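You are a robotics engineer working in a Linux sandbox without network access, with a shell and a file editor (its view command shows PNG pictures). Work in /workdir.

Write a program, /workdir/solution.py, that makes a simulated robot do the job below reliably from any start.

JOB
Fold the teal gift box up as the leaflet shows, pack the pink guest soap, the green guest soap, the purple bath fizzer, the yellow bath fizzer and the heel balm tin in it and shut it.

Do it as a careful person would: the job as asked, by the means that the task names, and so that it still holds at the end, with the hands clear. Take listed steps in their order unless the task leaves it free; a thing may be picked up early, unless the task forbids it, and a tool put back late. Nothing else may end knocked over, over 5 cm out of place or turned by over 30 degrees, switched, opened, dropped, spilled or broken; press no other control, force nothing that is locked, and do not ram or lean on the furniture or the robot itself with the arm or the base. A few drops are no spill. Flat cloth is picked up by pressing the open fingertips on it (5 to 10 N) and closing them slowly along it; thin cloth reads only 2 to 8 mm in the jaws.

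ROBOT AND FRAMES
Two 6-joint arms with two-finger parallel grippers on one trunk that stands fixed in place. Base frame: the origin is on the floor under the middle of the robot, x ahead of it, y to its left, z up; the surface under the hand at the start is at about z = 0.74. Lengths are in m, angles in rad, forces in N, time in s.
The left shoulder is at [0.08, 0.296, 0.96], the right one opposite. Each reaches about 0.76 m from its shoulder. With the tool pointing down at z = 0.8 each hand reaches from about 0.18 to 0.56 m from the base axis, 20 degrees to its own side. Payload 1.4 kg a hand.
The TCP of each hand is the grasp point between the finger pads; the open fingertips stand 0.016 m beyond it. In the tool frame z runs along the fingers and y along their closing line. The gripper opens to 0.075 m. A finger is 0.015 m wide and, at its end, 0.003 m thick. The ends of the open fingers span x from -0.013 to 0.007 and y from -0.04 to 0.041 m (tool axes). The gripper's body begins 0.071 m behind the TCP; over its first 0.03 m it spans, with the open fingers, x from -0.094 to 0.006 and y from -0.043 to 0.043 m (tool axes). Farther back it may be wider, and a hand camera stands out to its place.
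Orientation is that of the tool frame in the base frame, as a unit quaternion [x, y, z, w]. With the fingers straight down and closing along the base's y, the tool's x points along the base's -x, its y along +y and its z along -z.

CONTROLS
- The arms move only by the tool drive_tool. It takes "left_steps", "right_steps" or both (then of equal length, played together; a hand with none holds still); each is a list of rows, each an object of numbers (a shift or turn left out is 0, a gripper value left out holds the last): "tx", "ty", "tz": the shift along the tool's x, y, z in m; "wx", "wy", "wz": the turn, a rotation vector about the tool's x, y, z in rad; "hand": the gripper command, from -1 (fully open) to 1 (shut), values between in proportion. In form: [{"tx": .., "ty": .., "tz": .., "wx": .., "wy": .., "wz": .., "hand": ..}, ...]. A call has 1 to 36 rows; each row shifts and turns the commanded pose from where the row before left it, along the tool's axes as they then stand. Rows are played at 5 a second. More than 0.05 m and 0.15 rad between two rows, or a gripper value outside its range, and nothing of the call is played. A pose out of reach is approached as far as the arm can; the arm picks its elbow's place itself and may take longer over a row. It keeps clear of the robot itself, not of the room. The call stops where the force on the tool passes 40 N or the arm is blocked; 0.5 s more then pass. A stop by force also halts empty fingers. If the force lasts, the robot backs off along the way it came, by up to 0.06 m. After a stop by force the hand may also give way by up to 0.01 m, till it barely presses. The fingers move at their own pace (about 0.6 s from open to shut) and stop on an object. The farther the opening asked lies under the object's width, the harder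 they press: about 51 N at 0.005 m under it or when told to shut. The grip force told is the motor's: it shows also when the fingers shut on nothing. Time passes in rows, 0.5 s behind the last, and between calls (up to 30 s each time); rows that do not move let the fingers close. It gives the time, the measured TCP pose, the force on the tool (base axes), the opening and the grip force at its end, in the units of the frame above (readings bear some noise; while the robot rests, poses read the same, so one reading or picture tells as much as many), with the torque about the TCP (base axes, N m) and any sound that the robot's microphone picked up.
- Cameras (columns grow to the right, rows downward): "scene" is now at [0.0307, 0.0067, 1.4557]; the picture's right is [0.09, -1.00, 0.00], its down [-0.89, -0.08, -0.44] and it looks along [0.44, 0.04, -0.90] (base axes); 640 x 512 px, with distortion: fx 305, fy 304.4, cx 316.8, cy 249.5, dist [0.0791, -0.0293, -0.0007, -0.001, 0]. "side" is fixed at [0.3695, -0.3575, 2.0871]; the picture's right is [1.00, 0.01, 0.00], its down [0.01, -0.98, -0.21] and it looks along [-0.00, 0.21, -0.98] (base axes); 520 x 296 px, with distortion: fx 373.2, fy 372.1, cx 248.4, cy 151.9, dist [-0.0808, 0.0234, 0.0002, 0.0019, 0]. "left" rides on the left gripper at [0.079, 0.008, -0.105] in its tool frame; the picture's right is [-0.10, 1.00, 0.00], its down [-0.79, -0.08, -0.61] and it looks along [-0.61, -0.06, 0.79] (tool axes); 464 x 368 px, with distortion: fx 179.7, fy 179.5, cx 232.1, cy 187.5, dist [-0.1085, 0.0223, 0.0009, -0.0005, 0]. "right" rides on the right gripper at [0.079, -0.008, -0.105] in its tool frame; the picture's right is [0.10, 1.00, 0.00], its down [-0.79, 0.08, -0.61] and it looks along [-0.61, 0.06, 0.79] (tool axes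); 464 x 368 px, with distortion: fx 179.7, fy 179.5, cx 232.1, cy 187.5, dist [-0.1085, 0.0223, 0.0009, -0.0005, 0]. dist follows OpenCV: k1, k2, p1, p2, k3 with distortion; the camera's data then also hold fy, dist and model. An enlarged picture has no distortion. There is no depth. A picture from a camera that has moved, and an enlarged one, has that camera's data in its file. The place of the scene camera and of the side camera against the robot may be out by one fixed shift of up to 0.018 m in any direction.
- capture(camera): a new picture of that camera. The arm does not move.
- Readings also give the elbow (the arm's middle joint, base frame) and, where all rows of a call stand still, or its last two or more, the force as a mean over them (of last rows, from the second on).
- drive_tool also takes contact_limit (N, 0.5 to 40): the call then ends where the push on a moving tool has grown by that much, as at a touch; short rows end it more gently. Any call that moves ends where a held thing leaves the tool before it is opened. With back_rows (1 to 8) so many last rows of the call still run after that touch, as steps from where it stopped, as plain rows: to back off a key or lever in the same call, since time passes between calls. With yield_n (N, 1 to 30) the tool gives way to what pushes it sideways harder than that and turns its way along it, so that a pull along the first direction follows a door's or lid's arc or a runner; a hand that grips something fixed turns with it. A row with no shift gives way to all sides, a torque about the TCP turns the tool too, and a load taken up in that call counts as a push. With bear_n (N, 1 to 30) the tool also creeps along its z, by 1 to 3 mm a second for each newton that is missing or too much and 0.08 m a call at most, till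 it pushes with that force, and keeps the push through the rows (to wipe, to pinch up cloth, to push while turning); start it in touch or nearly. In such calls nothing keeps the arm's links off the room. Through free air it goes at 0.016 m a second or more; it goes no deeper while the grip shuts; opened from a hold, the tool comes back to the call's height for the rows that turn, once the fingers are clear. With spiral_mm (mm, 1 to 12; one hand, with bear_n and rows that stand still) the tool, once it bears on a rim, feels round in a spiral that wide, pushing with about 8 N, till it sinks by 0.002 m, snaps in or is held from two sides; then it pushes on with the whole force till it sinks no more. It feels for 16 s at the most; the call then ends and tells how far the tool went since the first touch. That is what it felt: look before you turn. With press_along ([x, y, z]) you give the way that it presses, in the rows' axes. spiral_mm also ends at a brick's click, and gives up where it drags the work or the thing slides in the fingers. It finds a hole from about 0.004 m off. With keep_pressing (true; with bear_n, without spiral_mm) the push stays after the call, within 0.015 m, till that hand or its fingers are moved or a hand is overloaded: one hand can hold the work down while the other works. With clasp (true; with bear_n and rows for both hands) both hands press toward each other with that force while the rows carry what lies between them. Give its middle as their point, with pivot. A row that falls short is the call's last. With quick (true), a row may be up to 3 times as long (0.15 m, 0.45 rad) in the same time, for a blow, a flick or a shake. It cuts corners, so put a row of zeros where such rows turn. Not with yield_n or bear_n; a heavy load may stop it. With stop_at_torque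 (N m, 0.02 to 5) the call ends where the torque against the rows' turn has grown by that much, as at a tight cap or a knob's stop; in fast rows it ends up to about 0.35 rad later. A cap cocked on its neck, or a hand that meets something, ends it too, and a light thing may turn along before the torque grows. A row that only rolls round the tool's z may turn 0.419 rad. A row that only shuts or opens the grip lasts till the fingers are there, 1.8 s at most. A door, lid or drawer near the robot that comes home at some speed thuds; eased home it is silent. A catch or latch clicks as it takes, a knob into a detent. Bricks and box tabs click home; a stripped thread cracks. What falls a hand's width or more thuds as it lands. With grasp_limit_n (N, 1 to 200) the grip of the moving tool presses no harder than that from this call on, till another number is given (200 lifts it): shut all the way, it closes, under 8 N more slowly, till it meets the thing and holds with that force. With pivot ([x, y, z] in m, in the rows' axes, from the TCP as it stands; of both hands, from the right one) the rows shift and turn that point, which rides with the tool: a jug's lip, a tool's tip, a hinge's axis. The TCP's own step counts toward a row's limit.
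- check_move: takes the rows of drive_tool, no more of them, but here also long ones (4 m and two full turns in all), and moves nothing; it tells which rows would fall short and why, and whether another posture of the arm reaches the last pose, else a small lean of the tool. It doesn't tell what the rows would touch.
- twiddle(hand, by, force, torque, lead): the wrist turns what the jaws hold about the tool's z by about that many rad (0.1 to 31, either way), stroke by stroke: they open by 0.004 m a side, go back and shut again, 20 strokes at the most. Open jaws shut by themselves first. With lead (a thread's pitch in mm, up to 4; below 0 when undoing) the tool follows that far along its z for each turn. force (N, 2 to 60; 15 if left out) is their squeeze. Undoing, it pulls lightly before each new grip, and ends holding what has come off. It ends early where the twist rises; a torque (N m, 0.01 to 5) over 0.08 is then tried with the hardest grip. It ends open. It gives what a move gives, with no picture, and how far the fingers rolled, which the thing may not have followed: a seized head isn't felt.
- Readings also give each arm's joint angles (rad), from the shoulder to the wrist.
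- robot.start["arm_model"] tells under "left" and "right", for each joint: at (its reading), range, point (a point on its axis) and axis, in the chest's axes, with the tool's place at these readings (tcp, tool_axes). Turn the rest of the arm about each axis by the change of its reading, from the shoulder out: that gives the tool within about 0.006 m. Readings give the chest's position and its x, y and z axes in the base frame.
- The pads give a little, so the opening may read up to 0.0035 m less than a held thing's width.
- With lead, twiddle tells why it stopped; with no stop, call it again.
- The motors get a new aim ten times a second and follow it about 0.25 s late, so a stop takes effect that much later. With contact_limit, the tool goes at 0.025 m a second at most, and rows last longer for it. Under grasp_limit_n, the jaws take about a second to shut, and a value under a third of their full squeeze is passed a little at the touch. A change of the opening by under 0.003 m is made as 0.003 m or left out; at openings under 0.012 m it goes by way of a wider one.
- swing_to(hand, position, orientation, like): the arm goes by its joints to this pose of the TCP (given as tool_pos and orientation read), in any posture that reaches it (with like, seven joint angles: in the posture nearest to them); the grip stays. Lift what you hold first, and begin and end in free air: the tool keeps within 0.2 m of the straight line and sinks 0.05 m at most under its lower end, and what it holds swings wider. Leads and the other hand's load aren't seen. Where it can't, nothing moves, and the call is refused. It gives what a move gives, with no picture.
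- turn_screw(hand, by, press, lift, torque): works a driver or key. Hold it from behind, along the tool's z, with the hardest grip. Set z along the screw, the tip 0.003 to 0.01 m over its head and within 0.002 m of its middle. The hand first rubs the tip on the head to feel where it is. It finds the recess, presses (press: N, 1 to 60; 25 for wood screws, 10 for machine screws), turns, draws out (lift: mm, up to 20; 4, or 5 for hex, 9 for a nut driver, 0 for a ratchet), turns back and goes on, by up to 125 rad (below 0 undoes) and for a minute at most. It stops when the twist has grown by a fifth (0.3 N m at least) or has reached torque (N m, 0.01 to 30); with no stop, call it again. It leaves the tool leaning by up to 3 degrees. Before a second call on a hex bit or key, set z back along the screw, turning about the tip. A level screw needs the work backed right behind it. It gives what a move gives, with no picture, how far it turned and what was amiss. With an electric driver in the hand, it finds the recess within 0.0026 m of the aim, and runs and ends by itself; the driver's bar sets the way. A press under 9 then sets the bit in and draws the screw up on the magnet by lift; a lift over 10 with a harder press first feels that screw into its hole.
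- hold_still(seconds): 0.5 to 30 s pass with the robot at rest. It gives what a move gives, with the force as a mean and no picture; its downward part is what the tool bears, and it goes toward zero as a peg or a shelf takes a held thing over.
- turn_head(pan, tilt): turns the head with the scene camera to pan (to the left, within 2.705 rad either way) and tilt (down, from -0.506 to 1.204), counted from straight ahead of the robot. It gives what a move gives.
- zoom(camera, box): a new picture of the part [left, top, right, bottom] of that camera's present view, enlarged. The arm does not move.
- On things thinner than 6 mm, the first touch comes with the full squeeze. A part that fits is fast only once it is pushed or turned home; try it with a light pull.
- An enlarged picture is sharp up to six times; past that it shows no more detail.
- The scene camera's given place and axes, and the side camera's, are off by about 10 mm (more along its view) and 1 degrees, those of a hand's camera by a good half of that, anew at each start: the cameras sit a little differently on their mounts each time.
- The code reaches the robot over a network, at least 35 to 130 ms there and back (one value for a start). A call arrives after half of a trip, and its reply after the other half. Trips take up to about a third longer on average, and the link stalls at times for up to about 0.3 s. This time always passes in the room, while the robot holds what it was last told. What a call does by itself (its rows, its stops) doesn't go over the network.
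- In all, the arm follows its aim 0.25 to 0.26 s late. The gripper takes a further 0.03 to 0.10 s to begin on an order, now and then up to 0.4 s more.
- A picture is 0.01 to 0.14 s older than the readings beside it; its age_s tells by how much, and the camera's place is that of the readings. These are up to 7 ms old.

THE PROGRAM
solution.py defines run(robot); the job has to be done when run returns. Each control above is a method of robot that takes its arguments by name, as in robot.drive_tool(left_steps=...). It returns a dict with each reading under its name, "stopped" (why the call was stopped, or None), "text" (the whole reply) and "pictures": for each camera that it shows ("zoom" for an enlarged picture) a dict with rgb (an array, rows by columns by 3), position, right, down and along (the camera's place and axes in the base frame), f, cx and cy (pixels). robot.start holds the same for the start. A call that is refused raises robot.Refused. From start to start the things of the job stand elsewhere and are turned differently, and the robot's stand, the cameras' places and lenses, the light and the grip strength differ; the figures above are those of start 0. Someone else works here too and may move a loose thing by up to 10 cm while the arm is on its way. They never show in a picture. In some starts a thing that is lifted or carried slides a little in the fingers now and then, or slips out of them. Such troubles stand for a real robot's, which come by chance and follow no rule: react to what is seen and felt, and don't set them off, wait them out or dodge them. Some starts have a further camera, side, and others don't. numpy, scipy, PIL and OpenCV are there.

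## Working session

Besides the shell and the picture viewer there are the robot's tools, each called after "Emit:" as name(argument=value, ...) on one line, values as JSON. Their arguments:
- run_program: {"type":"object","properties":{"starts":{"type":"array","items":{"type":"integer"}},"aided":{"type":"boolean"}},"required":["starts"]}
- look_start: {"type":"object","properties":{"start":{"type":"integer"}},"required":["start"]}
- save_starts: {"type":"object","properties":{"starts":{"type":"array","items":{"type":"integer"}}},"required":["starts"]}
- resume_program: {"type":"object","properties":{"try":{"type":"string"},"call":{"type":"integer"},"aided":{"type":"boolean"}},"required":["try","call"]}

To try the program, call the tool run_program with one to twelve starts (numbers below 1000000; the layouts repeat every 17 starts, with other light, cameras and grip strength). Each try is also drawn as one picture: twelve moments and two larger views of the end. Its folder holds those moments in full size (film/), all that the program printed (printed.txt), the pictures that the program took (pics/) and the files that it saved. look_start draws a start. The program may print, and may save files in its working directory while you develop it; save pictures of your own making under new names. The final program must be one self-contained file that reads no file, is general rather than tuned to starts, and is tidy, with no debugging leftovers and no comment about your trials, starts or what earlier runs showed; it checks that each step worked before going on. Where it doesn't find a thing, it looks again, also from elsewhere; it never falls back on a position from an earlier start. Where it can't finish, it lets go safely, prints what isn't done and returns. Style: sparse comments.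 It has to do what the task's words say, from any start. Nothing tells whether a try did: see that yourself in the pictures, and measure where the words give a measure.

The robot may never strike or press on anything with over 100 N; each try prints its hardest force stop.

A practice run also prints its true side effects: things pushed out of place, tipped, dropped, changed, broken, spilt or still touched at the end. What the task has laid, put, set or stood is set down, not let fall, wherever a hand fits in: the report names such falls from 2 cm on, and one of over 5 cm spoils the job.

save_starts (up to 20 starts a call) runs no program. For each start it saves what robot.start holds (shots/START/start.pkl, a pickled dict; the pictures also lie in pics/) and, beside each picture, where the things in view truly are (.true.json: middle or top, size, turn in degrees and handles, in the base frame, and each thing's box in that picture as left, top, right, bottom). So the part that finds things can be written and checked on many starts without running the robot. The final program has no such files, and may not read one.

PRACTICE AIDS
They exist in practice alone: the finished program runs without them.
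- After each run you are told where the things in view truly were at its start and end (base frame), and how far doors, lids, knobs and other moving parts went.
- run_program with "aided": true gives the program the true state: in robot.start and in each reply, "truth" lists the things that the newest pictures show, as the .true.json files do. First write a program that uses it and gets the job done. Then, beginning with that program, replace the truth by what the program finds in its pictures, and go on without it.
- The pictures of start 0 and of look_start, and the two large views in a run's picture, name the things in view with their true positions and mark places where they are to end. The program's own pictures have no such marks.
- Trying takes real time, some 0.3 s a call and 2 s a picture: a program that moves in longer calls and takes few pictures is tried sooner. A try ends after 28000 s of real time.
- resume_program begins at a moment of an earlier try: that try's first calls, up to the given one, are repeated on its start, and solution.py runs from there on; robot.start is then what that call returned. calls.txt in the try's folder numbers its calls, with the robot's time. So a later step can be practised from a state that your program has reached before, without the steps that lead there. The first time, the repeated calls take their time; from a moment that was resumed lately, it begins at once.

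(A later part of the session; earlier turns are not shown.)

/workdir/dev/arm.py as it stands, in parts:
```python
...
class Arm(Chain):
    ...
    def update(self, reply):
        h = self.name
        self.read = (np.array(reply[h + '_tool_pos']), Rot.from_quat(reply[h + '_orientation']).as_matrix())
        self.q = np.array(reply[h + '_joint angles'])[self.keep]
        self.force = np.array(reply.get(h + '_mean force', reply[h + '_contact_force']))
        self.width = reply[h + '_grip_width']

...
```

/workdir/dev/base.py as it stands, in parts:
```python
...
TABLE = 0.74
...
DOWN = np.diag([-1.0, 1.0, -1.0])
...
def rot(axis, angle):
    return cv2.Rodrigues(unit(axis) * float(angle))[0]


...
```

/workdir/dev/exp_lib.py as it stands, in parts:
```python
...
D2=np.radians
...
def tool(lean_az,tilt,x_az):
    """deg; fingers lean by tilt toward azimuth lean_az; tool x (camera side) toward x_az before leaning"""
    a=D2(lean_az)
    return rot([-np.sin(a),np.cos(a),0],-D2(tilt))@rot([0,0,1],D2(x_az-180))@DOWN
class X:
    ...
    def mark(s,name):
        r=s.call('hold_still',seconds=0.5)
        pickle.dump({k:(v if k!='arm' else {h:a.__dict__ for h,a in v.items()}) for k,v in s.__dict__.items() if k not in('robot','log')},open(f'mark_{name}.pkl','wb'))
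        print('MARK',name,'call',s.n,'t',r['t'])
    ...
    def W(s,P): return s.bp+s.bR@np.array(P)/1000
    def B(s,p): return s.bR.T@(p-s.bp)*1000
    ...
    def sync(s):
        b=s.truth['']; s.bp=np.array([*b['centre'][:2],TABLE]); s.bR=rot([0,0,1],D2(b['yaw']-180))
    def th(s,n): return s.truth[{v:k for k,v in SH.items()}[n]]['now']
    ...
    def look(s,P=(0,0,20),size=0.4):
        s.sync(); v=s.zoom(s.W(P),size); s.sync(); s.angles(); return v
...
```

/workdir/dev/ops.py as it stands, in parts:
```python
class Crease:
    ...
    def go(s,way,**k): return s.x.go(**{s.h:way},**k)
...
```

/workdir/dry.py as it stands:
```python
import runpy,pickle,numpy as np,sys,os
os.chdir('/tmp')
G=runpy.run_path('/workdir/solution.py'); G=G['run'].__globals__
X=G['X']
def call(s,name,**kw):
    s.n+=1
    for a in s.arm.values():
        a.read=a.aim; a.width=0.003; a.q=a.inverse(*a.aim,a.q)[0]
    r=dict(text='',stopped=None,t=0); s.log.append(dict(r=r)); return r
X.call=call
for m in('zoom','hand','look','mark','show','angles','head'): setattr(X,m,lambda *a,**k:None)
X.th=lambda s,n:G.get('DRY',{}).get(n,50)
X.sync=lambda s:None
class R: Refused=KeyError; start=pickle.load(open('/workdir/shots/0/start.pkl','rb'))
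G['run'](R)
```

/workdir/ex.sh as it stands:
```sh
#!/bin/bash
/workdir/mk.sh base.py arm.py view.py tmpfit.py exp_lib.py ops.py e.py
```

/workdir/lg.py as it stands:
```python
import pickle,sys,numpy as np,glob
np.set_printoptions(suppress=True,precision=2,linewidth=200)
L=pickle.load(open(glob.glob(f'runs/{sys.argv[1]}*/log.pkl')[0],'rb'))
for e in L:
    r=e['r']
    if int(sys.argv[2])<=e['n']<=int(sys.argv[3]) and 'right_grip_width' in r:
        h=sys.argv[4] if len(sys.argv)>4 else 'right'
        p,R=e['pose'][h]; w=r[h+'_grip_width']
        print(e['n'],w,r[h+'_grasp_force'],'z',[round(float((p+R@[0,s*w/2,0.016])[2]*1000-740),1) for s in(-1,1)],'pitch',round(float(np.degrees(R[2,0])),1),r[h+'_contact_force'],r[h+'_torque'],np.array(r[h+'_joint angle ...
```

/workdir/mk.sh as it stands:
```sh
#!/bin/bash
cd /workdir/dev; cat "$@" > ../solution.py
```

Emit:
resume_program(try="006_start0", call=34, aided=true)

```text
start 0: the program ran to its end; ended at 215 s after 64 calls; force stops 0; side effects: none; picture: runs/027_start0/film.png
truly, at the start (base frame, m): teal gift box middle [0.372, -0.137, 0.741], turned 171.0 degrees; pink guest soap middle [0.31, 0.22, 0.753], turned -87.0 degrees; teal gift box inside top [0.372, -0.139, 0.743], turned 171.0 degrees; green guest soap middle [0.392, 0.138, 0.753], turned -87.0 degrees; purple bath fizzer middle [0.31, 0.138, 0.753], turned -90.0 degrees; yellow bath fizzer middle [0.392, 0.22, 0.753], turned -90.0 degrees; heel balm tin middle [0.472, 0.18, 0.753], turned -90.0 degrees; teal gift box front wall middle [0.389, -0.031, 0.741], turned to -0.0 degrees (shut 90.0, open 0.0); teal gift box right side middle [0.256, -0.118, 0.741], turned to 0.0 degrees (shut 90.0, open 0.0); teal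 gift box right front ear middle [0.273, -0.012, 0.741], turned to -0.0 degrees (shut 90.0, open 0.0); teal gift box wall top middle [0.393, -0.003, 0.741], turned to -0.0 degrees (shut 90.0, open 0.0); teal gift box inner wall middle [0.398, 0.026, 0.741], turned to -0.0 degrees (shut 90.0, open 0.0); teal gift box back wall middle [0.355, -0.243, 0.741], turned to -0.0 degrees (shut 90.0, open 0.0); teal gift box right back ear middle [0.239, -0.224, 0.741], turned to 0.0 degrees (shut 90.0, open 0.0); teal gift box left side middle [0.488, -0.156, 0.741], turned to 0.0 degrees (shut 90.0, open 0.0); teal gift box left front ear middle [0.504, -0.049, 0.741], turned to -0.0 degrees (shut 90.0, open 0.0)
truly, at the end (base frame, m): teal gift box middle [0.387, -0.198, 0.742], turned 172.0 degrees; pink guest soap middle [0.31, 0.22, 0.753], turned -87.0 degrees; teal gift box inside top [0.387, -0.2, 0.743], turned 172.0 degrees; green guest soap middle [0.392, 0.138, 0.753], turned -87.0 degrees; purple bath fizzer middle [0.31, 0.138, 0.753], turned -90.0 degrees; yellow bath fizzer middle [0.392, 0.22, 0.753], turned -90.0 degrees; heel balm tin middle [0.472, 0.18, 0.753], turned -90.0 degrees; teal gift box lid middle [0.359, -0.405, 0.741], turned to 0.0 degrees (shut 90.0, open 0.0); teal gift box back wall middle [0.373, -0.304, 0.742], turned to -0.0 degrees (shut 90.0, open 0.0); teal gift box right lid wing middle [0.253, -0.394, 0.742], turned to 0.0 degrees (shut 90.0, open 0.0); teal gift box left lid wing middle [0.465, -0.423, 0.742], turned to 0.0 degrees (shut 90.0, open 0.0); teal gift box lid flap middle [0.346, -0.502, 0.742], turned to 0.0 degrees (shut 90.0, open 0.0); teal gift box left back ear middle [0.488, -0.319, 0.75], turned to 0.0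 degrees (shut 90.0, open 0.0); teal gift box right back ear middle [0.258, -0.288, 0.747], turned to 0.0 degrees (shut 90.0, open 0.0); soap tray middle [0.39, 0.18, 0.745], turned -90.0 degrees; teal gift box left side middle [0.502, -0.213, 0.75], turned to 19.2 degrees (shut 90.0, open 0.0)
truly, parts that move: teal gift box front wall turns from 90 (shut) to 0 (open) degrees: -0 at the start, -0 to 0.1 on the way, 0.1 at the end; teal gift box right side turns from 90 (shut) to 0 (open) degrees: 0 at the start, 0 to 33.7 on the way, 12.4 at the end; teal gift box right front ear turns from 90 (shut) to 0 (open) degrees: -0 at the start, -0 to 0.1 on the way, 0.1 at the end; teal gift box wall top turns from 90 (shut) to 0 (open) degrees: -0 at the start, -0 to -0 on the way, -0 at the end; teal gift box inner wall turns from 90 (shut) to 0 (open) degrees: -0 at the start, -0 to -0 on the way, -0 at the end; teal gift box back wall turns from 90 (shut) to 0 (open) degrees: -0 at the start, -0 to -0 on the way, -0 at the end; teal gift box right back ear turns from 90 (shut) to 0 (open) degrees: 0 at the start, 0 to 0 on the way, 0 at the end; teal gift box left side turns from 90 (shut) to 0 (open) degrees: 0 at the start, 0 to 43.1 on the way, 19.2 at the end
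#39 shifted r -1,-58,77 e=-1,2,-2 F=0,0,-0 w=60.5/0 [403 -195 -8 t0]  
       [403 -195 -8 t0] 
#44 lift r 102,-19,12 e=-5,1,-8 F=-2,0,19 w=44.4/0 [402 -195 -8 t0] sideF=12 
#49 lift r 106,-18,13 e=-2,2,-7 F=-1,-1,17 w=46.7/14 [398 -194 -7 t0] sideF=43 
#52 fork r 101,-22,29 e=-1,-2,-2 F=5,2,-1 w=10.6/0 [392 -195 -7 t0] sideF=19 
#53 over r 64,-22,18 e=-5,-2,-6 F=2,-0,-1 w=0.0/0 [392 -195 -7 t0] sideF=19 
#54 done r 96,-21,79 e=-3,-1,-4 F=-3,-1,-1 w=29.9/0 [392 -195 -7 t0] sideF=19 
       [392 -195 -7 t0] sideF=19
#59 lift r -107,-38,14 e=1,2,-6 F=4,3,11 w=40.3/0 [390 -194 -7 t0] sideN=9 
#64 lift r -107,-38,8 e=0,2,-12 F=3,2,8 w=9.4/0 [385 -196 -8 t0] sideN=7 
#69 lift r -113,-39,16 e=-5,1,-3 F=-2,-0,15 w=47.4/14 [385 -196 -8 t0] sideN=34 
#72 fork r -104,-40,31 e=-2,-0,0 F=1,2,-1 w=14.0/0 [387 -198 -8 t0] sideN=12 
#73 over r -67,-40,19 e=2,0,-4 F=-4,-2,1 w=0.0/10 [387 -198 -8 t0] sideF=19 sideN=12 
#74 done r -102,-41,82 e=-3,-1,-1 F=2,-0,-1 w=29.9/0 [387 -198 -8 t0] sideN=12 
MARK sides call 75 t 160.6
       [387 -198 -8 t0] sideN=12
#78 ear r 77,101,40 e=-0,-1,1 F=-1,0,-1 w=0.0/0 [387 -198 -8 t0] sideF=19 sideN=12 
#79 turned r 67,53,25 e=-6,-4,-11 F=3,2,-1 w=0.0/0 [387 -198 -8 t0] sideF=19 sideN=12 
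#80 free r 64,81,81 e=-4,0,-4 F=-0,-1,-0 w=29.9/0 [387 -198 -8 t0] sideF=19 sideN=12 
       [387 -198 -8 t0] sideF=19 sideN=12
#83 ear r -79,104,40 e=-2,1,1 F=-1,0,0 w=0.0/39 [387 -198 -8 t0] sideF=19 sideN=12 
#84 turned r -81,51,28 e=-8,-6,-8 F=0,1,-1 w=0.0/39 [387 -198 -8 t0] sideF=19 sideN=12 
#85 free r -70,79,83 e=-3,-2,-2 F=2,2,-2 w=29.9/0 [387 -198 -8 t0] sideF=19 sideN=12 
       [387 -198 -8 t0] sideF=19 sideN=12
#88 ear r 76,-104,40 e=-2,-1,1 F=-3,-1,-1 w=0.0/0 [387 -198 -8 t0] sideF=19 
#89 turned r 63,-59,26 e=-10,-2,-10 F=4,1,-2 w=0.0/0 [387 -198 -8 t0] sideF=19 sideN=12 
#90 free r 66,-82,83 e=-1,-2,-2 F=0,-0,0 w=29.9/0 [387 -198 -8 t0] sideF=19 sideN=12 
       [387 -198 -8 t0] sideF=19 sideN=12
#93 ear r -80,-103,39 e=-2,-1,0 F=-1,-1,0 w=0.5/0 [387 -198 -8 t0] sideN=12 
#94 turned r -79,-60,32 e=-6,-3,-4 F=0,0,-2 w=0.5/0 [387 -198 -8 t0] sideN=12 
#95 free r -70,-81,85 e=-3,0,-0 F=1,1,-1 w=30.6/0 [387 -198 -8 t0] sideF=19 sideN=12 
       [387 -198 -8 t0] sideF=19
MARK ears call 98 t 215.2
```

```bash
cd /workdir; python lg.py 027 41 69; diff <(sed -n '/^class Crease/,$p' runs/024_start0/solution.py) /dev/null | head -50
```

```text
41 0.0655 0.0 z [17.4, 20.1] pitch -0.1 [-0.2, -0.7, 0.6] [-0.02, 0.04, -0.03] [ 0.25  0.98  0.    1.21  0.93  1.57 -1.19]
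42 0.0653 0.0 z [-3.0, 0.4] pitch -0.1 [-3.5, -0.2, 18.1] [0.05, -0.19, -0.04] [ 0.26  1.01  0.    1.23  0.88  1.56 -1.19]
43 0.06 14.0 z [-2.5, 0.7] pitch -0.2 [3.8, 1.1, 18.0] [0.03, 0.58, -0.14] [ 0.26  1.    0.    1.24  0.88  1.56 -1.19]
44 0.0444 0.1 z [22.5, 0.5] pitch -0.4 [-2.0, 0.7, 19.2] [0.07, 0.4, 0.02] [ 0.37  0.63  0.    2.07 -0.09  1.82 -1.13]
45 0.0676 0.1 z [59.2, 25.0] pitch 0.0 [1.6, 0.8, -1.1] [0.02, -0.02, 0.04] [ 0.38  0.53  0.    2.09 -0.02  1.83 -1.13]
46 0.0646 0.0 z [17.7, 20.7] pitch 0.4 [0.1, 0.3, 0.3] [-0.02, 0.01, -0.01] [ 0.26  0.97  0.    1.22  0.93  1.57 -1.19]
47 0.0644 0.1 z [-2.6, 0.8] pitch 0.2 [-0.2, 1.8, 17.7] [0.08, -0.49, 0.06] [ 0.26  1.    0.    1.24  0.88  1.57 -1.19]
48 0.0589 12.3 z [-2.2, 0.7] pitch -0.1 [1.5, 0.0, 17.2] [0.02, 0.56, -0.1] [ 0.26  0.99  0.    1.26  0.87  1.56 -1.19]
49 0.0467 14.1 z [24.2, 1.1] pitch -1.1 [-0.9, -0.7, 16.8] [0.02, 0.41, -0.02] [ 0.36  0.63  0.    2.06 -0.09  1.8  -1.14]
50 0.0676 0.1 z [56.6, 22.7] pitch -0.0 [0.7, -1.2, -2.4] [0.04, -0.03, 0.02] [ 0.38  0.53  0.    2.1  -0.02  1.83 -1.13]
51 0.0646 0.1 z [9.7, 9.1] pitch 0.1 [-1.6, -1.1, 1.1] [0.01, 0.04, 0.0] [ 0.27  0.93  0.    1.35  0.8   1.59 -1.19]
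52 0.0106 0.1 z [29.4, 29.5] pitch 0.2 [5.0, 0.9, -0.6] [-0.02, 0.03, -0.02] [ 0.28  0.83  0.    1.43  0.81  1.58 -1.19]
53 0.0 0.1 z [17.7, 17.7] pitch -0.0 [2.1, -0.3, -1.4] [0.02, 0.07, 0.04] [ 0.5   0.57  0.    2.46 -0.63  2.   -1.11]
54 0.0299 0.0 z [77.4, 80.3] pitch 0.7 [-3.5, -0.6, -0.8] [0.0, -0.07, -0.09] [ 0.28  0.84  0.    1.23  1.11  1.56 -1.19]
56 0.0651 0.1 z [17.5, 13.8] pitch -0.3 [-0.2, 0.1, 1.9] [-0.01, 0.05, 0.03] [ 0.6   0.23  0.    2.53  0.27  1.62 -0.87]
57 0.0646 0.0 z [2.5, 0.3] pitch -0.9 [2.4, 1.3, 17.6] [-0.07, 0.59, -0.06] [ 0.59  0.29  0.    2.53  0.22  1.59 -0.88]
58 0.0582 8.5 z [2.3, 0.2] pitch -0.6 [-1.2, 0.6, 18.8] [-0.06, -0.51, 0.07] [ 0.59  0.3   0.    2.53  0.22  1.6  -0.88]
59 0.0403 0.0 z [4.4, 24.2] pitch -0.6 [3.9, 2.7, 11.2] [-0.07, 0.0, -0.02] [ 0.38  0.68  0.    1.97  0.9   1.35 -1.16]
60 0.0679 0.1 z [21.8, 56.2] pitch -0.2 [-2.0, -0.6, -1.4] [0.02, -0.08, 0.0] [ 0.35  0.65  0.    1.9   1.02  1.35 -1.17]
61 0.0649 0.1 z [18.0, 14.1] pitch -0.3 [-0.7, -1.0, 1.5] [0.03, 0.02, 0.02] [ 0.6   0.23  0.    2.53  0.27  1.62 -0.87]
62 0.0644 0.0 z [2.1, -0.1] pitch -0.7 [3.3, 0.0, 19.8] [-0.05, 0.72, 0.03] [ 0.6   0.29  0.    2.54  0.22  1.59 -0.87]
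63 0.0561 11.5 z [2.4, 0.4] pitch -0.5 [-0.7, 0.8, 19.3] [-0.07, -0.36, 0.06] [ 0.59  0.29  0.    2.53  0.22  1.6  -0.88]
64 0.0094 0.0 z [5.8, 10.5] pitch -1.3 [3.2, 1.2, 7.7] [-0.07, 0.04, -0.07] [ 0.37  0.69  0.    1.98  0.88  1.34 -1.17]
65 0.0674 0.0 z [23.4, 57.1] pitch 0.1 [0.5, 1.1, -1.5] [0.04, -0.02, -0.04] [ 0.36  0.64  0.    1.91  1.02  1.35 -1.16]
66 0.0644 0.0 z [17.5, 13.7] pitch -0.3 [-0.3, 0.0, 2.2] [-0.03, 0.05, 0.01] [ 0.62  0.21  0.    2.55  0.27  1.62 -0.83]
67 0.0639 0.1 z [2.5, 0.3] pitch -0.7 [3.6, 1.9, 17.0] [-0.02, 0.56, -0.05] [ 0.61  0.28  0.    2.56  0.21  1.59 -0.83]
68 0.0557 9.7 z [2.5, 0.4] pitch -0.5 [-0.5, 1.3, 18.4] [-0.02, -0.43, 0.05] [ 0.61  0.28  0.    2.55  0.21  1.6  -0.84]
69 0.0474 14.2 z [4.4, 28.5] pitch -0.4 [-1.8, -0.2, 14.9] [0.07, -0.49, 0.07] [ 0.38  0.65  0.    2.01  0.89  1.33 -1.13]
1,55d0
< class Crease:
<     def __init__(s,x,nm,org,az,L,xaz,h='right'):
<         s.x,s.nm,s.az,s.L,s.xaz,s.h=x,nm,az,L,xaz,h
<         s.o=np.array([*org,1.5]); s.e=np.array([np.cos(D2(az)),np.sin(D2(az)),0])
<     def dir(s,t): return s.e*np.cos(D2(t))+np.array([0,0,np.sin(D2(t))])
<     def at(s,phi,w,grip,N,a,up=0,mid=0):
<         R=tool(s.az,phi,s.xaz); d=w*s.dir(phi)
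<         return (s.o-a*s.e+[0,0,2.5+2.5*np.sin(D2(max(phi,0)))]+d/2-up*R[:,2],R,grip,[0,0,-N],-np.sign(R[:,1]@d)*w/2*(1-mid))
<     def face(s,t,r,grip,N=0):
<         return (s.o+r*s.dir(t),tool(s.az,t-90,s.xaz),grip,[0,0,-N])
<     def go(s,way,**k): return s.x.go(**{s.h:way},**k)
<     def lift(s,top=45,N=14,a=14,end=2):
<         x=s.x; x.sync(); w=s.L+a+4; at=s.at
<         s.go([at(-3,w,w,0,a,80),at(-3,w,w,0,a,12)],w=0.145,opts=dict(grasp_limit_n=200))
<         s.go([at(-3,w,w,0,a)]+[at(-3,w,w,N,a,mid=0.6)]*2+[at(-3,w-8,w-8,N,a-2,mid=0.6)]*3,v=5,tag='pinch')
<         s.go([at(p,u,u,N,max(1,u-s.L+2)) for p,u in zip(np.linspace(5,top,6),np.linspace(w-11,s.L-end,6))],w=0.145,tag='lift')
<         s.go([at(top,s.L,None,0,2,2)]+[at(top,s.L,s.L+10,0,2,4)]*2+[at(top,s.L,s.L+10,0,2,25),at(10,s.L+10,s.L+10,0,4,30)],w=0.145,tag='free')
<     def fork(s,top=136,hold=0,lim=15):
<         x=s.x; x.sync(); t0=x.th(s.nm); h0=s.L*np.sin(D2(t0))-3
<         def at(t,phi,h,slack=0,up=0):
<             R=tool(s.az,phi,s.xaz); d=D2(t-phi); w=h/np.tan(d)+3/np.sin(d)
<             return (s.o+s.L*s.dir(t)+(h-up)*R[:,2]+(1.5-w/2)*s.dir(phi),R,w+slack)
<         s.go([at(t0,0,h0,14,35),at(t0,0,h0,14,6),at(t0,0,h0,14)])
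<         r=s.L-max(h0,20)
<         s.go([at(t0,0,h0)]*2+[at(t,0,np.interp(t,[55,75],[h0,s.L-r])) for t in np.linspace(t0,75,12)],tag='fork')
<         s.go([s.face(88,r,0)]*3+[s.face(t,r,0,2) for t in np.linspace(95,top,7)],w=0.145,opts=dict(grasp_limit_n=lim),tag='over')
<         if hold: x.call('hold_still',seconds=hold)
<         s.go([s.face(t,r,0,1) for t in np.linspace(top,85,8)]+[s.face(85,r,30)]*3+[s.face(85,r+50,30)],w=0.145,tag='done')
<     def fold(s,hold=0,**k):
<         s.x.look(s.o,0.3)
<         for _ in range(3):
<             s.lift(**k)
<             if s.x.th(s.nm)>15: break
<         s.fork(hold=hold)
< def ear(x,sx,sy,top=140,hold=0):
<     x.look([sx*90,sy*80,20],0.3)
<     side=x.th('sideF' if sx>0 else 'sideN'); spin=sx*sy
<     def at(e,grip,z=36,N=0,t=side,te=None):
<         c,s=np.cos(D2(e)),np.sin(D2(e))
<         return ([sx*(91.5+42*np.cos(D2(t))-28*s),sy*(78.4+28*c),z],tool(0,0,180-spin*90+spin*(e if te is None else te)),grip,[0,0,-N])
<     x.go(right=[(x.B(x.goal['right'][0])*[1,1,0]+[0,0,85],tool(0,0,180),30),at(0,30,85,te=15)],w=0.145)
<     x.go(right=[at(0,30,te=15)]+[at(8,0,te=15,t=85)]*4+[at(15,0,39,t=90),at(30,0,39,t=90)],opts=dict(grasp_limit_n=15),tag='ear')
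<     x.go(right=[at(e,0,36,np.interp(e,[30,90],[1,4]),90) for e in np.linspace(35,top,15)],w=0.145,tag='turned')
<     if hold: x.call('hold_still',seconds=hold)
<     x.go(right=[at(e,0,36,2,90) for e in np.linspace(top,85,8)]+[at(85,30,t=85)]*3+[at(85,30,85,t=85)],w=0.145,tag='free')
< RESUME='006_start0/mark_cal.pkl'
< DRY=dict(sideF=23,sideN=23,wingF=23,wingN=23,flap=23)
< def main(x):
<     x.go(world=True,left=[([0.3,0.25,0.9],DOWN)])
```

```bash
cd /workdir
cat > dev/e.py <<'E'
RESUME='006_start0/mark_cal.pkl'
def shift(x,P,R,to,yaw,N=8):
    x.go(right=[(np.add(P,[0,0,75]),R,60),(np.add(P,[0,0,8]),R,60)])
    x.go(right=[(P,R,60),(P,R,60,[0,0,-N])],v=5)
    x.bp=np.array([*to,TABLE]); x.bR=rot([0,0,1],D2(yaw))
    x.go(right=[(P,R,60,[0,0,-N])]*2+[(P,R,60,[0,0,-N*k]) for k in(0.75,0.5,0.25,0)],v=8,w=0.04)
    x.go(right=[(np.add(P,[0,0,75]),R,60)],tag='shifted'); x.sync()
def trial(c,N=20,lim=13,Fi=0,step=False,a=9,pos=False,top=15):
    x=c.x; x.sync(); w=c.L+a+5; b0=x.bp.copy(); out=[]
    def at(*p,F=0,**k):
        t=list(c.at(*p,**k)); t[3]=t[3]-F*c.e; return tuple(t)
    def note():
        h=x.arm['right']; out.append(f"{x.th(c.nm):.0f}/{h.width*1000:.1f}/{x.r['right_grasp_force']:.0f}")
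    c.go([at(-3,w,w,0,a,30),at(-3,w,w,0,a,12)],w=0.145)
    c.go([at(-3,w,w,0,a)]+[at(-3,w,w,N,a,mid=0.6)]*2,v=5)
    if pos:
        c.go([at(-3,w-8,w-8,N,a-3,mid=0.6,F=Fi)]*3,opts=dict(grasp_limit_n=200)); note()
        way=[at(p,w-9-p*0.6,w-9-p*0.6,N,a-4-p*0.6,F=Fi) for p in np.arange(0,top+1,3)]
    else:
        c.go([at(-3,w-5,0,N,a,mid=0.6,F=Fi)]*8,opts=dict(grasp_limit_n=lim)); note()
        way=[at(p,w-7,0,N,a,F=Fi) for p in np.arange(0,top+1,3)]
    for part in ([[p] for p in way] if step else [way]): c.go(part); note()
    x.sync(); print(c.nm,f'N{N} lim{lim} Fi{Fi} a{a} pos{pos:d}',*out,'box',round((x.bp-b0)@x.bR@c.e*1000))
    c.go([at(top,w-7,None,0,a,2)]+[at(top,w-7,w+2,0,a,4)]*3+[at(top,w-7,w+2,0,a,25)],w=0.145)
    P=c.o+c.e*35; R=tool(0,0,c.xaz)
    c.go([(P+[0,0,35],R,10),(P+[0,0,1],R,10,[0,0,-8]),(P+[0,0,1],R,10,[0,0,-8]),(P+[0,0,1],R,10,[0,0,-8]),(P+[0,0,30],R,60)],v=15,w=0.145)
def main(x):
    x.go(world=True,left=[([0.3,0.25,0.9],DOWN)])
    shift(x,[0,-60,4],tool(0,0,180),(0.43,-0.22),0)
    c=Crease(x,'sideF',(91.5,-20),0,51.4,270); x.look(c.o,0.3); x.mark('a')
    for k in [dict(step=True),dict(Fi=5),dict(),dict(Fi=5,step=True),dict(pos=True,a=17,Fi=3),dict(lim=25,a=17),dict(lim=9,N=25),dict(Fi=5,N=12,lim=9),dict(Fi=5,N=12,lim=9,step=True),dict(a=3,lim=20,Fi=3,step=True)]:
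        trial(c,**k)
E
./ex.sh; python dry.py
```

```text
sideF N20 lim13 Fi0 a9 pos0 50/3.0/39 50/3.0/39 50/3.0/39 50/3.0/39 50/3.0/39 50/3.0/39 50/3.0/39 box 0
sideF N20 lim13 Fi5 a9 pos0 50/3.0/39 50/3.0/39 box 0
sideF N20 lim13 Fi0 a9 pos0 50/3.0/39 50/3.0/39 box 0
sideF N20 lim13 Fi5 a9 pos0 50/3.0/39 50/3.0/39 50/3.0/39 50/3.0/39 50/3.0/39 50/3.0/39 50/3.0/39 box 0
sideF N20 lim13 Fi3 a17 pos1 50/3.0/39 50/3.0/39 box 0
sideF N20 lim25 Fi0 a17 pos0 50/3.0/39 50/3.0/39 box 0
sideF N25 lim9 Fi0 a9 pos0 50/3.0/39 50/3.0/39 box 0
sideF N12 lim9 Fi5 a9 pos0 50/3.0/39 50/3.0/39 box 0
sideF N12 lim9 Fi5 a9 pos0 50/3.0/39 50/3.0/39 50/3.0/39 50/3.0/39 50/3.0/39 50/3.0/39 50/3.0/39 box 0
sideF N20 lim20 Fi3 a3 pos0 50/3.0/39 50/3.0/39 50/3.0/39 50/3.0/39 50/3.0/39 50/3.0/39 50/3.0/39 box 0
```

Emit:
resume_program(try="006_start0", call=34, aided=true)

```text
start 0: the program ran to its end; ended at 216 s after 87 calls; force stops 0; side effects: none; picture: runs/028_start0/film.png
truly, at the start (base frame, m): teal gift box middle [0.372, -0.137, 0.741], turned 171.0 degrees; pink guest soap middle [0.31, 0.22, 0.753], turned -87.0 degrees; teal gift box inside top [0.372, -0.139, 0.743], turned 171.0 degrees; green guest soap middle [0.392, 0.138, 0.753], turned -87.0 degrees; purple bath fizzer middle [0.31, 0.138, 0.753], turned -90.0 degrees; yellow bath fizzer middle [0.392, 0.22, 0.753], turned -90.0 degrees; heel balm tin middle [0.472, 0.18, 0.753], turned -90.0 degrees; teal gift box front wall middle [0.389, -0.031, 0.741], turned to -0.0 degrees (shut 90.0, open 0.0); teal gift box right side middle [0.256, -0.118, 0.741], turned to 0.0 degrees (shut 90.0, open 0.0); teal gift box right front ear middle [0.273, -0.012, 0.741], turned to -0.0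 degrees (shut 90.0, open 0.0); teal gift box wall top middle [0.393, -0.003, 0.741], turned to -0.0 degrees (shut 90.0, open 0.0); teal gift box inner wall middle [0.398, 0.026, 0.741], turned to -0.0 degrees (shut 90.0, open 0.0); teal gift box back wall middle [0.355, -0.243, 0.741], turned to -0.0 degrees (shut 90.0, open 0.0); teal gift box right back ear middle [0.239, -0.224, 0.741], turned to 0.0 degrees (shut 90.0, open 0.0); teal gift box left side middle [0.488, -0.156, 0.741], turned to 0.0 degrees (shut 90.0, open 0.0); teal gift box left front ear middle [0.504, -0.049, 0.741], turned to -0.0 degrees (shut 90.0, open 0.0)
truly, at the end (base frame, m): teal gift box middle [0.374, -0.175, 0.742], turned 168.0 degrees; pink guest soap middle [0.31, 0.22, 0.753], turned -87.0 degrees; teal gift box inside top [0.373, -0.177, 0.743], turned 168.0 degrees; green guest soap middle [0.392, 0.138, 0.753], turned -87.0 degrees; purple bath fizzer middle [0.31, 0.138, 0.753], turned -90.0 degrees; yellow bath fizzer middle [0.392, 0.22, 0.753], turned -90.0 degrees; heel balm tin middle [0.472, 0.18, 0.753], turned -90.0 degrees; teal gift box left side middle [0.488, -0.2, 0.747], turned to 12.2 degrees (shut 90.0, open 0.0); teal gift box left back ear middle [0.465, -0.305, 0.747], turned to 0.0 degrees (shut 90.0, open 0.0); teal gift box left front ear middle [0.51, -0.095, 0.747], turned to -0.0 degrees (shut 90.0, open 0.0); teal gift box back wall middle [0.351, -0.28, 0.742], turned to 0.0 degrees (shut 90.0, open 0.0); teal gift box front wall middle [0.397, -0.071, 0.742], turned to 0.0 degrees (shut 90.0, open 0.0); teal gift box left lid wing middle [0.432, -0.406, 0.742], turned to 0.6 degrees (shut 90.0, open 0.0); soap tray middle [0.39, 0.18, 0.745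], turned -90.0 degrees; teal gift box wall top middle [0.403, -0.042, 0.742], turned to -0.0 degrees (shut 90.0, open 0.0); teal gift box inner wall middle [0.409, -0.015, 0.742], turned to 0.0 degrees (shut 90.0, open 0.0)
truly, parts that move: teal gift box front wall turns from 90 (shut) to 0 (open) degrees: -0 at the start, -0 to 0.4 on the way, 0 at the end; teal gift box right side turns from 90 (shut) to 0 (open) degrees: 0 at the start, 0 to 0 on the way, 0 at the end; teal gift box right front ear turns from 90 (shut) to 0 (open) degrees: -0 at the start, -0 to -0 on the way, -0 at the end; teal gift box wall top turns from 90 (shut) to 0 (open) degrees: -0 at the start, -0 to -0 on the way, -0 at the end; teal gift box inner wall turns from 90 (shut) to 0 (open) degrees: -0 at the start, -0 to -0 on the way, 0 at the end; teal gift box back wall turns from 90 (shut) to 0 (open) degrees: -0 at the start, -0 to -0 on the way, 0 at the end; teal gift box right back ear turns from 90 (shut) to 0 (open) degrees: 0 at the start, 0 to 0 on the way, 0 at the end; teal gift box left side turns from 90 (shut) to 0 (open) degrees: 0 at the start, 0 to 33.2 on the way, 12.2 at the end
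#39 shifted r -1,-59,77 e=-1,1,-2 F=-2,0,-0 w=60.5/0 [408 -196 -8 t0]  
       [408 -196 -8 t0] 
MARK a call 41 t 69.3
sideF N20 lim13 Fi0 a9 pos0 -0/59.1/11 4/58.9/10 7/58.9/9 10/58.7/8 14/58.2/14 17/58.2/13 21/57.7/12 box 1
sideF N20 lim13 Fi5 a9 pos0 4/59.3/11 22/58.4/13 box 1
sideF N20 lim13 Fi0 a9 pos0 5/58.2/15 22/57.5/10 box 1
sideF N20 lim13 Fi5 a9 pos0 7/57.7/9 10/57.5/8 14/57.3/15 17/57.0/13 21/56.8/12 24/56.6/11 28/56.4/10 box 1
sideF N20 lim13 Fi3 a17 pos1 7/66.0/2 28/56.8/7 box 0
sideF N20 lim25 Fi0 a17 pos0 12/47.8/16 30/45.1/25 box -2
sideF N25 lim9 Fi0 a9 pos0 10/57.7/7 31/55.0/8 box 0
sideF N12 lim9 Fi5 a9 pos0 12/58.9/6 32/52.7/6 box -2
sideF N12 lim9 Fi5 a9 pos0 10/59.1/12 14/58.7/11 18/58.4/10 21/58.2/8 25/58.0/7 28/57.7/6 27/47.6/11 box -6
sideF N20 lim20 Fi3 a3 pos0 15/47.6/19 18/47.6/19 21/47.4/18 24/47.1/17 26/47.1/17 30/46.9/16 33/46.7/19 box 0
```

```bash
cd /workdir
cat > dev/ops.py <<'E'
class Crease:
    def __init__(s,x,nm,org,az,L,xaz,h='right',most=52,back=-10):
        s.x,s.nm,s.az,s.L,s.xaz,s.h,s.most,s.back=x,nm,az,L,xaz,h,most,back
        s.o=np.array([*org,1.5]); s.e=np.array([np.cos(D2(az)),np.sin(D2(az)),0]); s.out=[]
    def dir(s,t): return s.e*np.cos(D2(t))+np.array([0,0,np.sin(D2(t))])
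    def at(s,phi,w,grip,N,a,up=0,mid=0):
        R=tool(s.az,phi,s.xaz); d=w*s.dir(phi)
        return (s.o-a*s.e+[0,0,2.5+2.5*np.sin(D2(max(phi,0)))]+d/2-up*R[:,2],R,grip,[0,0,-N],-np.sign(R[:,1]@d)*w/2*(1-mid))
    def face(s,t,r,grip,N=0):
        return (s.o+r*s.dir(t),tool(s.az,t-90,s.xaz),grip,[0,0,-N])
    def go(s,way,note=None,**k):
        s.x.go(**{s.h:way},**k)
        if note: s.out.append(f"{note}{s.x.th(s.nm):.0f}/{s.x.arm[s.h].width*1000:.1f}/{s.x.r[s.h+'_grasp_force']:.0f}")
    def lift(s,top=30,N=22,a=7,lim=9):
        x=s.x; x.sync(); w=s.L+a+5; at=s.at
        s.go([at(-3,w,w,0,a,80),at(-3,w,w,0,a,12)],w=0.145)
        s.go([at(-3,w,w,0,a)]+[at(-3,w,w,N,a,mid=0.6)]*2,v=5)
        s.go([at(-3,w-5,0,N,a,mid=0.6)]*6,opts=dict(grasp_limit_n=lim),note='|')
        s.go([at(p,w-7,0,N,a) for p in np.linspace(0,top,10)],note='>')
        s.go([at(top-15,w-7,None,N,a),at(top-15,w-7,w,N/2,a),at(top-15,w-7,w,0,a,4),at(0,w,w,0,a,15)],w=0.145)
    def wedge(s,N=18,a=6,lim=10):
        x=s.x; x.sync(); t0=x.th(s.nm); w=s.L*np.cos(D2(t0))+a+8; at=s.at
        s.go([at(-3,w,w,0,a,12),at(-3,w,w,0,a,4),at(-3,w,w,3,a),at(-3,w,w,4,a)],v=10)
        s.go([at(-3,w-14,0,4,-1)]*8,opts=dict(grasp_limit_n=lim),note='|')
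        u=min(x.arm[s.h].width*1000,w); u=u if u>10 else w-16
        s.go([at(-3,u,0,N*0.6,-2)]+[at(p,u,0,N,0) for p in np.linspace(5,s.most,9)],note='>')
        s.go([at(s.most-20,u,None,N,0),at(s.most-25,u,w,N/2,0),at(s.most-30,u,w,0,0,5),at(0,u,w,0,0,15)],w=0.145)
    def over(s,top=137,lim=15,hold=0):
        x=s.x; x.sync(); t0=x.th(s.nm); R=tool(s.az,s.back,s.xaz); r=s.L-30
        d=D2(t0-s.back); w=30*np.cos(d)+3
        P=s.o+r*s.dir(t0)+(w/2-1.5)*s.dir(s.back)
        s.go([(P-R[:,2]*10,R,w+16),(P,R,w+16),(P,R,w+16)],v=10)
        s.go([(P,R,0)]+[s.face(90+s.back,r,0)]*7,v=6,opts=dict(grasp_limit_n=lim),note='|f')
        s.go([s.face(t,r,0,2) for t in np.linspace(90,top,7)]+[s.face(top,r,0,3)],w=0.145,note='>')
        if hold: x.call('hold_still',seconds=hold)
        s.go([s.face(t,r,0,1) for t in np.linspace(top,82,8)]+[s.face(82,r,30)]*3+[s.face(82,r+50,30)],w=0.145,note='=')
    def fold(s,hold=0,**k):
        s.x.look(s.o,0.3)
        for _ in range(3):
            s.lift(**k)
            if s.x.th(s.nm)>8: break
        for _ in range(3):
            s.wedge()
            if s.x.th(s.nm)-s.back>53: break
        s.over(hold=hold)
        print(s.x.n,s.nm,*s.out)
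def ear(x,sx,sy,top=140,hold=0):
    x.look([sx*90,sy*80,20],0.3)
    side=x.th('sideF' if sx>0 else 'sideN'); spin=sx*sy
    def at(e,grip,z=36,N=0,t=side,te=None):
        c,s=np.cos(D2(e)),np.sin(D2(e))
        return ([sx*(91.5+42*np.cos(D2(t))-28*s),sy*(78.4+28*c),z],tool(0,0,180-spin*90+spin*(e if te is None else te)),grip,[0,0,-N])
    x.go(right=[(x.B(x.goal['right'][0])*[1,1,0]+[0,0,85],tool(0,0,180),30),at(0,30,85,te=15)],w=0.145)
    x.go(right=[at(0,30,te=15)]+[at(8,0,te=15,t=85)]*4+[at(15,0,39,t=90),at(30,0,39,t=90)],opts=dict(grasp_limit_n=15),tag='ear')
    x.go(right=[at(e,0,36,np.interp(e,[30,90],[1,4]),90) for e in np.linspace(35,top,15)],w=0.145,tag='turned')
    if hold: x.call('hold_still',seconds=hold)
    x.go(right=[at(e,0,36,2,90) for e in np.linspace(top,85,8)]+[at(85,30,t=85)]*3+[at(85,30,85,t=85)],w=0.145,tag='free')
def shift(x,P,R,to,yaw,N=8):
    x.go(right=[(np.add(P,[0,0,75]),R,60),(np.add(P,[0,0,8]),R,60)])
    x.go(right=[(P,R,60),(P,R,60,[0,0,-N])],v=5)
    x.bp=np.array([*to,TABLE]); x.bR=rot([0,0,1],D2(yaw))
    x.go(right=[(P,R,60,[0,0,-N])]*2+[(P,R,60,[0,0,-N*k]) for k in(0.75,0.5,0.25,0)],v=8,w=0.04)
    x.go(right=[(np.add(P,[0,0,75]),R,60)],tag='shifted'); x.sync()
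E
cat > dev/e.py <<'E'
RESUME='028_start0/mark_a.pkl'
DRY=dict(sideF=45,sideN=45,wingF=45,wingN=45,flap=45)
def main(x):
    Crease(x,'sideF',(91.5,-20),0,51.4,270,most=55).fold()
    Crease(x,'sideN',(-91.5,-40),180,51.4,270,most=48,back=-12).fold(hold=20)
    x.mark('sides'); DRY.update(sideF=75,sideN=75)
    if min(x.th('sideF'),x.th('sideN'))<60: return
    ear(x,1,1); ear(x,-1,1); ear(x,1,-1); ear(x,-1,-1)
    x.go(right=[([0,-200,100],tool(0,0,180))]); x.look([0,0,0],0.4)
    x.mark('ears')
E
./ex.sh; python dry.py
```

```text
54 sideF |45/3.0/0 >45/3.0/0 |45/3.0/0 >45/3.0/0 |f45/3.0/0 >45/3.0/0 =45/3.0/0
68 sideN |45/3.0/0 >45/3.0/0 |45/3.0/0 >45/3.0/0 |f45/3.0/0 >45/3.0/0 =45/3.0/0
```

Emit:
resume_program(try="028_start0", call=41, aided=true)

```text
start 0: the program ran to its end; ended at 249 s after 65 calls; force stops 0; side effects: none; picture: runs/029_start0/film.png
truly, at the start (base frame, m): teal gift box middle [0.372, -0.137, 0.741], turned 171.0 degrees; pink guest soap middle [0.31, 0.22, 0.753], turned -87.0 degrees; teal gift box inside top [0.372, -0.139, 0.743], turned 171.0 degrees; green guest soap middle [0.392, 0.138, 0.753], turned -87.0 degrees; purple bath fizzer middle [0.31, 0.138, 0.753], turned -90.0 degrees; yellow bath fizzer middle [0.392, 0.22, 0.753], turned -90.0 degrees; heel balm tin middle [0.472, 0.18, 0.753], turned -90.0 degrees; teal gift box front wall middle [0.389, -0.031, 0.741], turned to -0.0 degrees (shut 90.0, open 0.0); teal gift box right side middle [0.256, -0.118, 0.741], turned to 0.0 degrees (shut 90.0, open 0.0); teal gift box right front ear middle [0.273, -0.012, 0.741], turned to -0.0 degrees (shut 90.0, open 0.0); teal gift box wall top middle [0.393, -0.003, 0.741], turned to -0.0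 degrees (shut 90.0, open 0.0); teal gift box inner wall middle [0.398, 0.026, 0.741], turned to -0.0 degrees (shut 90.0, open 0.0); teal gift box back wall middle [0.355, -0.243, 0.741], turned to -0.0 degrees (shut 90.0, open 0.0); teal gift box right back ear middle [0.239, -0.224, 0.741], turned to 0.0 degrees (shut 90.0, open 0.0); teal gift box left side middle [0.488, -0.156, 0.741], turned to 0.0 degrees (shut 90.0, open 0.0); teal gift box left front ear middle [0.504, -0.049, 0.741], turned to -0.0 degrees (shut 90.0, open 0.0)
truly, at the end (base frame, m): teal gift box middle [0.46, -0.165, 0.742], turned 160.0 degrees; pink guest soap middle [0.31, 0.22, 0.753], turned -87.0 degrees; teal gift box inside top [0.46, -0.166, 0.743], turned 160.0 degrees; green guest soap middle [0.392, 0.138, 0.753], turned -87.0 degrees; purple bath fizzer middle [0.31, 0.138, 0.753], turned -90.0 degrees; yellow bath fizzer middle [0.392, 0.22, 0.753], turned -90.0 degrees; heel balm tin middle [0.472, 0.18, 0.753], turned -90.0 degrees; teal gift box lid middle [0.388, -0.361, 0.742], turned to -0.0 degrees (shut 90.0, open 0.0); teal gift box right lid wing middle [0.287, -0.327, 0.742], turned to 0.1 degrees (shut 90.0, open 0.0); teal gift box lid flap middle [0.354, -0.452, 0.742], turned to 0.1 degrees (shut 90.0, open 0.0); teal gift box back wall middle [0.423, -0.265, 0.742], turned to 0.0 degrees (shut 90.0, open 0.0); teal gift box right back ear middle [0.364, -0.225, 0.771], turned to 66.4 degrees (shut 90.0, open 0.0); teal gift box left lid wing middle [0.487, -0.401, 0.742], turned to 0.1 degrees (shut 90.0, open 0.0); teal gift box left back ear middle [0.501, -0.282, 0.773], turned to 52.0 degrees (shut 90.0, open 0.0); soap tray middle [0.39, 0.18, 0.745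], turned -90.0 degrees; teal gift box right side middle [0.371, -0.132, 0.767], turned to 81.3 degrees (shut 90.0, open 0.0)
truly, parts that move: teal gift box front wall turns from 90 (shut) to 0 (open) degrees: -0 at the start, -0 to 0.7 on the way, 0.3 at the end; teal gift box right side turns from 90 (shut) to 0 (open) degrees: 0 at the start, 0 to 135.8 on the way, 81.3 at the end; teal gift box right front ear turns from 90 (shut) to 0 (open) degrees: -0 at the start, -1.9 to 133.6 on the way, 67.7 at the end; teal gift box wall top turns from 90 (shut) to 0 (open) degrees: -0 at the start, -0.1 to -0 on the way, 0 at the end; teal gift box inner wall turns from 90 (shut) to 0 (open) degrees: -0 at the start, -0.1 to -0 on the way, -0 at the end; teal gift box back wall turns from 90 (shut) to 0 (open) degrees: -0 at the start, -0.5 to 0.3 on the way, 0 at the end; teal gift box right back ear turns from 90 (shut) to 0 (open) degrees: 0 at the start, -1.9 to 130.4 on the way, 66.4 at the end; teal gift box left side turns from 90 (shut) to 0 (open) degrees: 0 at the start, 0 to 135.9 on the way, 69.8 at the end
       [408 -196 -8 t0] 
59 sideF |0/57.5/11 >38/54.5/7 |17/45.5/12 >76/41.9/10 |54/26.9/4 >116/22.1/15 |f80/2.5/17 >136/2.5/18 =70/29.7/0
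       [392 -200 -5 t0] earBF=-1 earFF=-1 sideF=70
82 sideN |0/56.6/6 >34/49.2/4 |11/47.4/7 >62/46.0/9 |30/41.2/9 >84/38.0/8 |60/22.1/3 >113/18.4/15 |f77/2.5/17 >136/2.5/17 =81/29.7/0
MARK sides call 83 t 193.2
       [394 -199 -4 t0] sideF=68 earBN=-1 earFN=-1 sideN=81
#86 ear r 74,101,40 e=-4,-2,1 F=-7,-2,0 w=2.1/16 [395 -205 1 t0] earBF=-1 earFF=24 sideF=89 earFN=-1 sideN=80 
#87 turned r 70,60,39 e=-4,3,3 F=4,2,6 w=2.3/17 [412 -222 12 t0] earBF=-1 earFF=122 sideF=90 earFN=-1 sideN=80 
#88 free r 63,81,83 e=-4,0,-2 F=-1,-1,-2 w=30.4/0 [413 -222 12 t0] earBF=-1 earFF=63 sideF=70 earFN=-1 sideN=80 
       [413 -222 12 t0] earBF=-1 earFF=63 sideF=70 earFN=-1 sideN=80
#91 ear r -77,103,39 e=0,1,0 F=-4,-2,1 w=2.1/50 [412 -225 9 t0] front=1 earFF=63 sideF=70 earBN=-1 earFN=26 sideN=89 
#92 turned r -70,57,38 e=3,0,2 F=2,-0,6 w=2.3/17 [410 -229 7 t0] front=1 earFF=63 sideF=70 earBN=-1 earFN=134 sideN=90 
#93 free r -69,80,82 e=-2,-1,-3 F=0,-1,-1 w=30.4/0 [410 -229 7 t0] front=1 earFF=63 sideF=70 earBN=-1 earFN=68 sideN=81 
       [410 -229 7 t0] front=1 earFF=63 sideF=70 earBN=-1 earFN=68 sideN=81
#96 ear r 76,-101,39 e=-2,2,0 F=-1,-1,0 w=2.1/40 [420 -213 -4 t0] earBF=18 earFF=63 sideF=90 earBN=-1 sideN=81 
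#97 turned r 72,-61,37 e=-2,-4,1 F=-1,-0,5 w=2.3/17 [463 -181 -29 t0] earBF=101 earFF=62 sideF=88 earBN=-1 sideN=80 
#98 free r 66,-79,81 e=-1,2,-4 F=-1,-0,0 w=30.4/0 [462 -181 -29 t0] earBF=52 earFF=62 sideF=70 earBN=-1 sideN=80 
       [462 -181 -29 t0] earBF=52 earFF=62 sideF=70 earBN=-1 sideN=80
#101 ear r -76,-102,40 e=1,0,1 F=-1,0,-0 w=2.3/17 [460 -165 -21 t0] earBF=52 sideF=70 earBN=22 earFN=68 sideN=89 
#102 turned r -72,-58,38 e=1,-1,2 F=1,1,2 w=2.3/17 [460 -165 -20 t0] earBF=52 sideF=70 earBN=130 earFN=68 sideN=89 
#103 free r -67,-82,83 e=0,-2,-2 F=-2,-1,-0 w=30.4/0 [460 -165 -20 t0] earBF=52 sideF=70 earBN=66 earFN=68 sideN=81 
       [460 -165 -20 t0] earBF=52 earBN=66 sideN=81
MARK ears call 106 t 248.8
```

```bash
cd /workdir
cat > dev/e.py <<'E'
RESUME='029_start0/mark_sides.pkl'
DRY=dict(sideF=75,sideN=75,wingF=45,wingN=45,flap=45)
def press(x,h,P,R,N=12,w=60):
    P=np.array([*P,4.0])
    x.go(**{h:[(P+[0,0,80],R,w),(P+[0,0,10],R,w)]},w=0.145)
    x.go(**{h:[(P,R,w),(P,R,w,[0,0,-N])]},v=5)
    x.held=(h,x.W(P),x.bR@R,w)
def unpress(x):
    h,P,R,w=x.held
    x.go(world=True,**{h:[(P,R,w,[0,0,0]),(P+[0,0,0.01],R),(P+[0,0,0.09],R)]})
def main(x):
    c=Crease(x,'sideF',(91.5,-20),0,51.4,270,most=55); x.look(c.o,0.3); r=22
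    for hold in(0,4,10,30):
        x.sync()
        c.go([c.face(82,r+50,30),c.face(82,r,30)]+[c.face(82,r,0)]*5,opts=dict(grasp_limit_n=15))
        c.go([c.face(t,r,0,2) for t in np.linspace(90,137,7)]+[c.face(137,r,0,3)],w=0.145,note='>')
        if hold: x.call('hold_still',seconds=hold)
        c.go([c.face(t,r,0,1) for t in np.linspace(137,98,7)]+[c.face(98,r,40)]*3+[c.face(98,r+50,40)],w=0.145,note='=')
    print(*c.out)
    press(x,'left',(-10,175),tool(-90,30,90))
    ear(x,1,1,hold=10); ear(x,-1,1,hold=20); ear(x,1,-1,hold=5); ear(x,-1,-1,hold=30)
    x.go(right=[([0,-200,100],tool(0,0,180))]); unpress(x); x.look([0,0,0],0.4)
    x.mark('ears')
E
python - <<'E'
import re
s=open('/workdir/dev/ops.py').read()
s=s.replace("for e in np.linspace(top,85,8)]+[at(85,30,t=85)]*3+[at(85,30,85,t=85)],w=0.145,tag='free')","for e in np.linspace(top,92,8)]+[at(92,30,t=85)]*3+[at(92,30,85,t=85)],w=0.145)").replace(",opts=dict(grasp_limit_n=15),tag='ear')",",opts=dict(grasp_limit_n=15))")
open('/workdir/dev/ops.py','w').write(s)
E
./ex.sh; python dry.py
```

```text
>75/3.0/0 =75/3.0/0 >75/3.0/0 =75/3.0/0 >75/3.0/0 =75/3.0/0 >75/3.0/0 =75/3.0/0
  !! 101 gap right -0.029 arm [ 82. 105.  39.]
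  !! 102 gap right -0.012 arm [ 75. 101.  36.]
  !! 105 gap right -0.015 arm [-85. 104.  85.]
  !! 106 gap right -0.047 arm [-82. 105.  39.]
  !! 107 gap right -0.037 arm [-75. 101.  36.]
```

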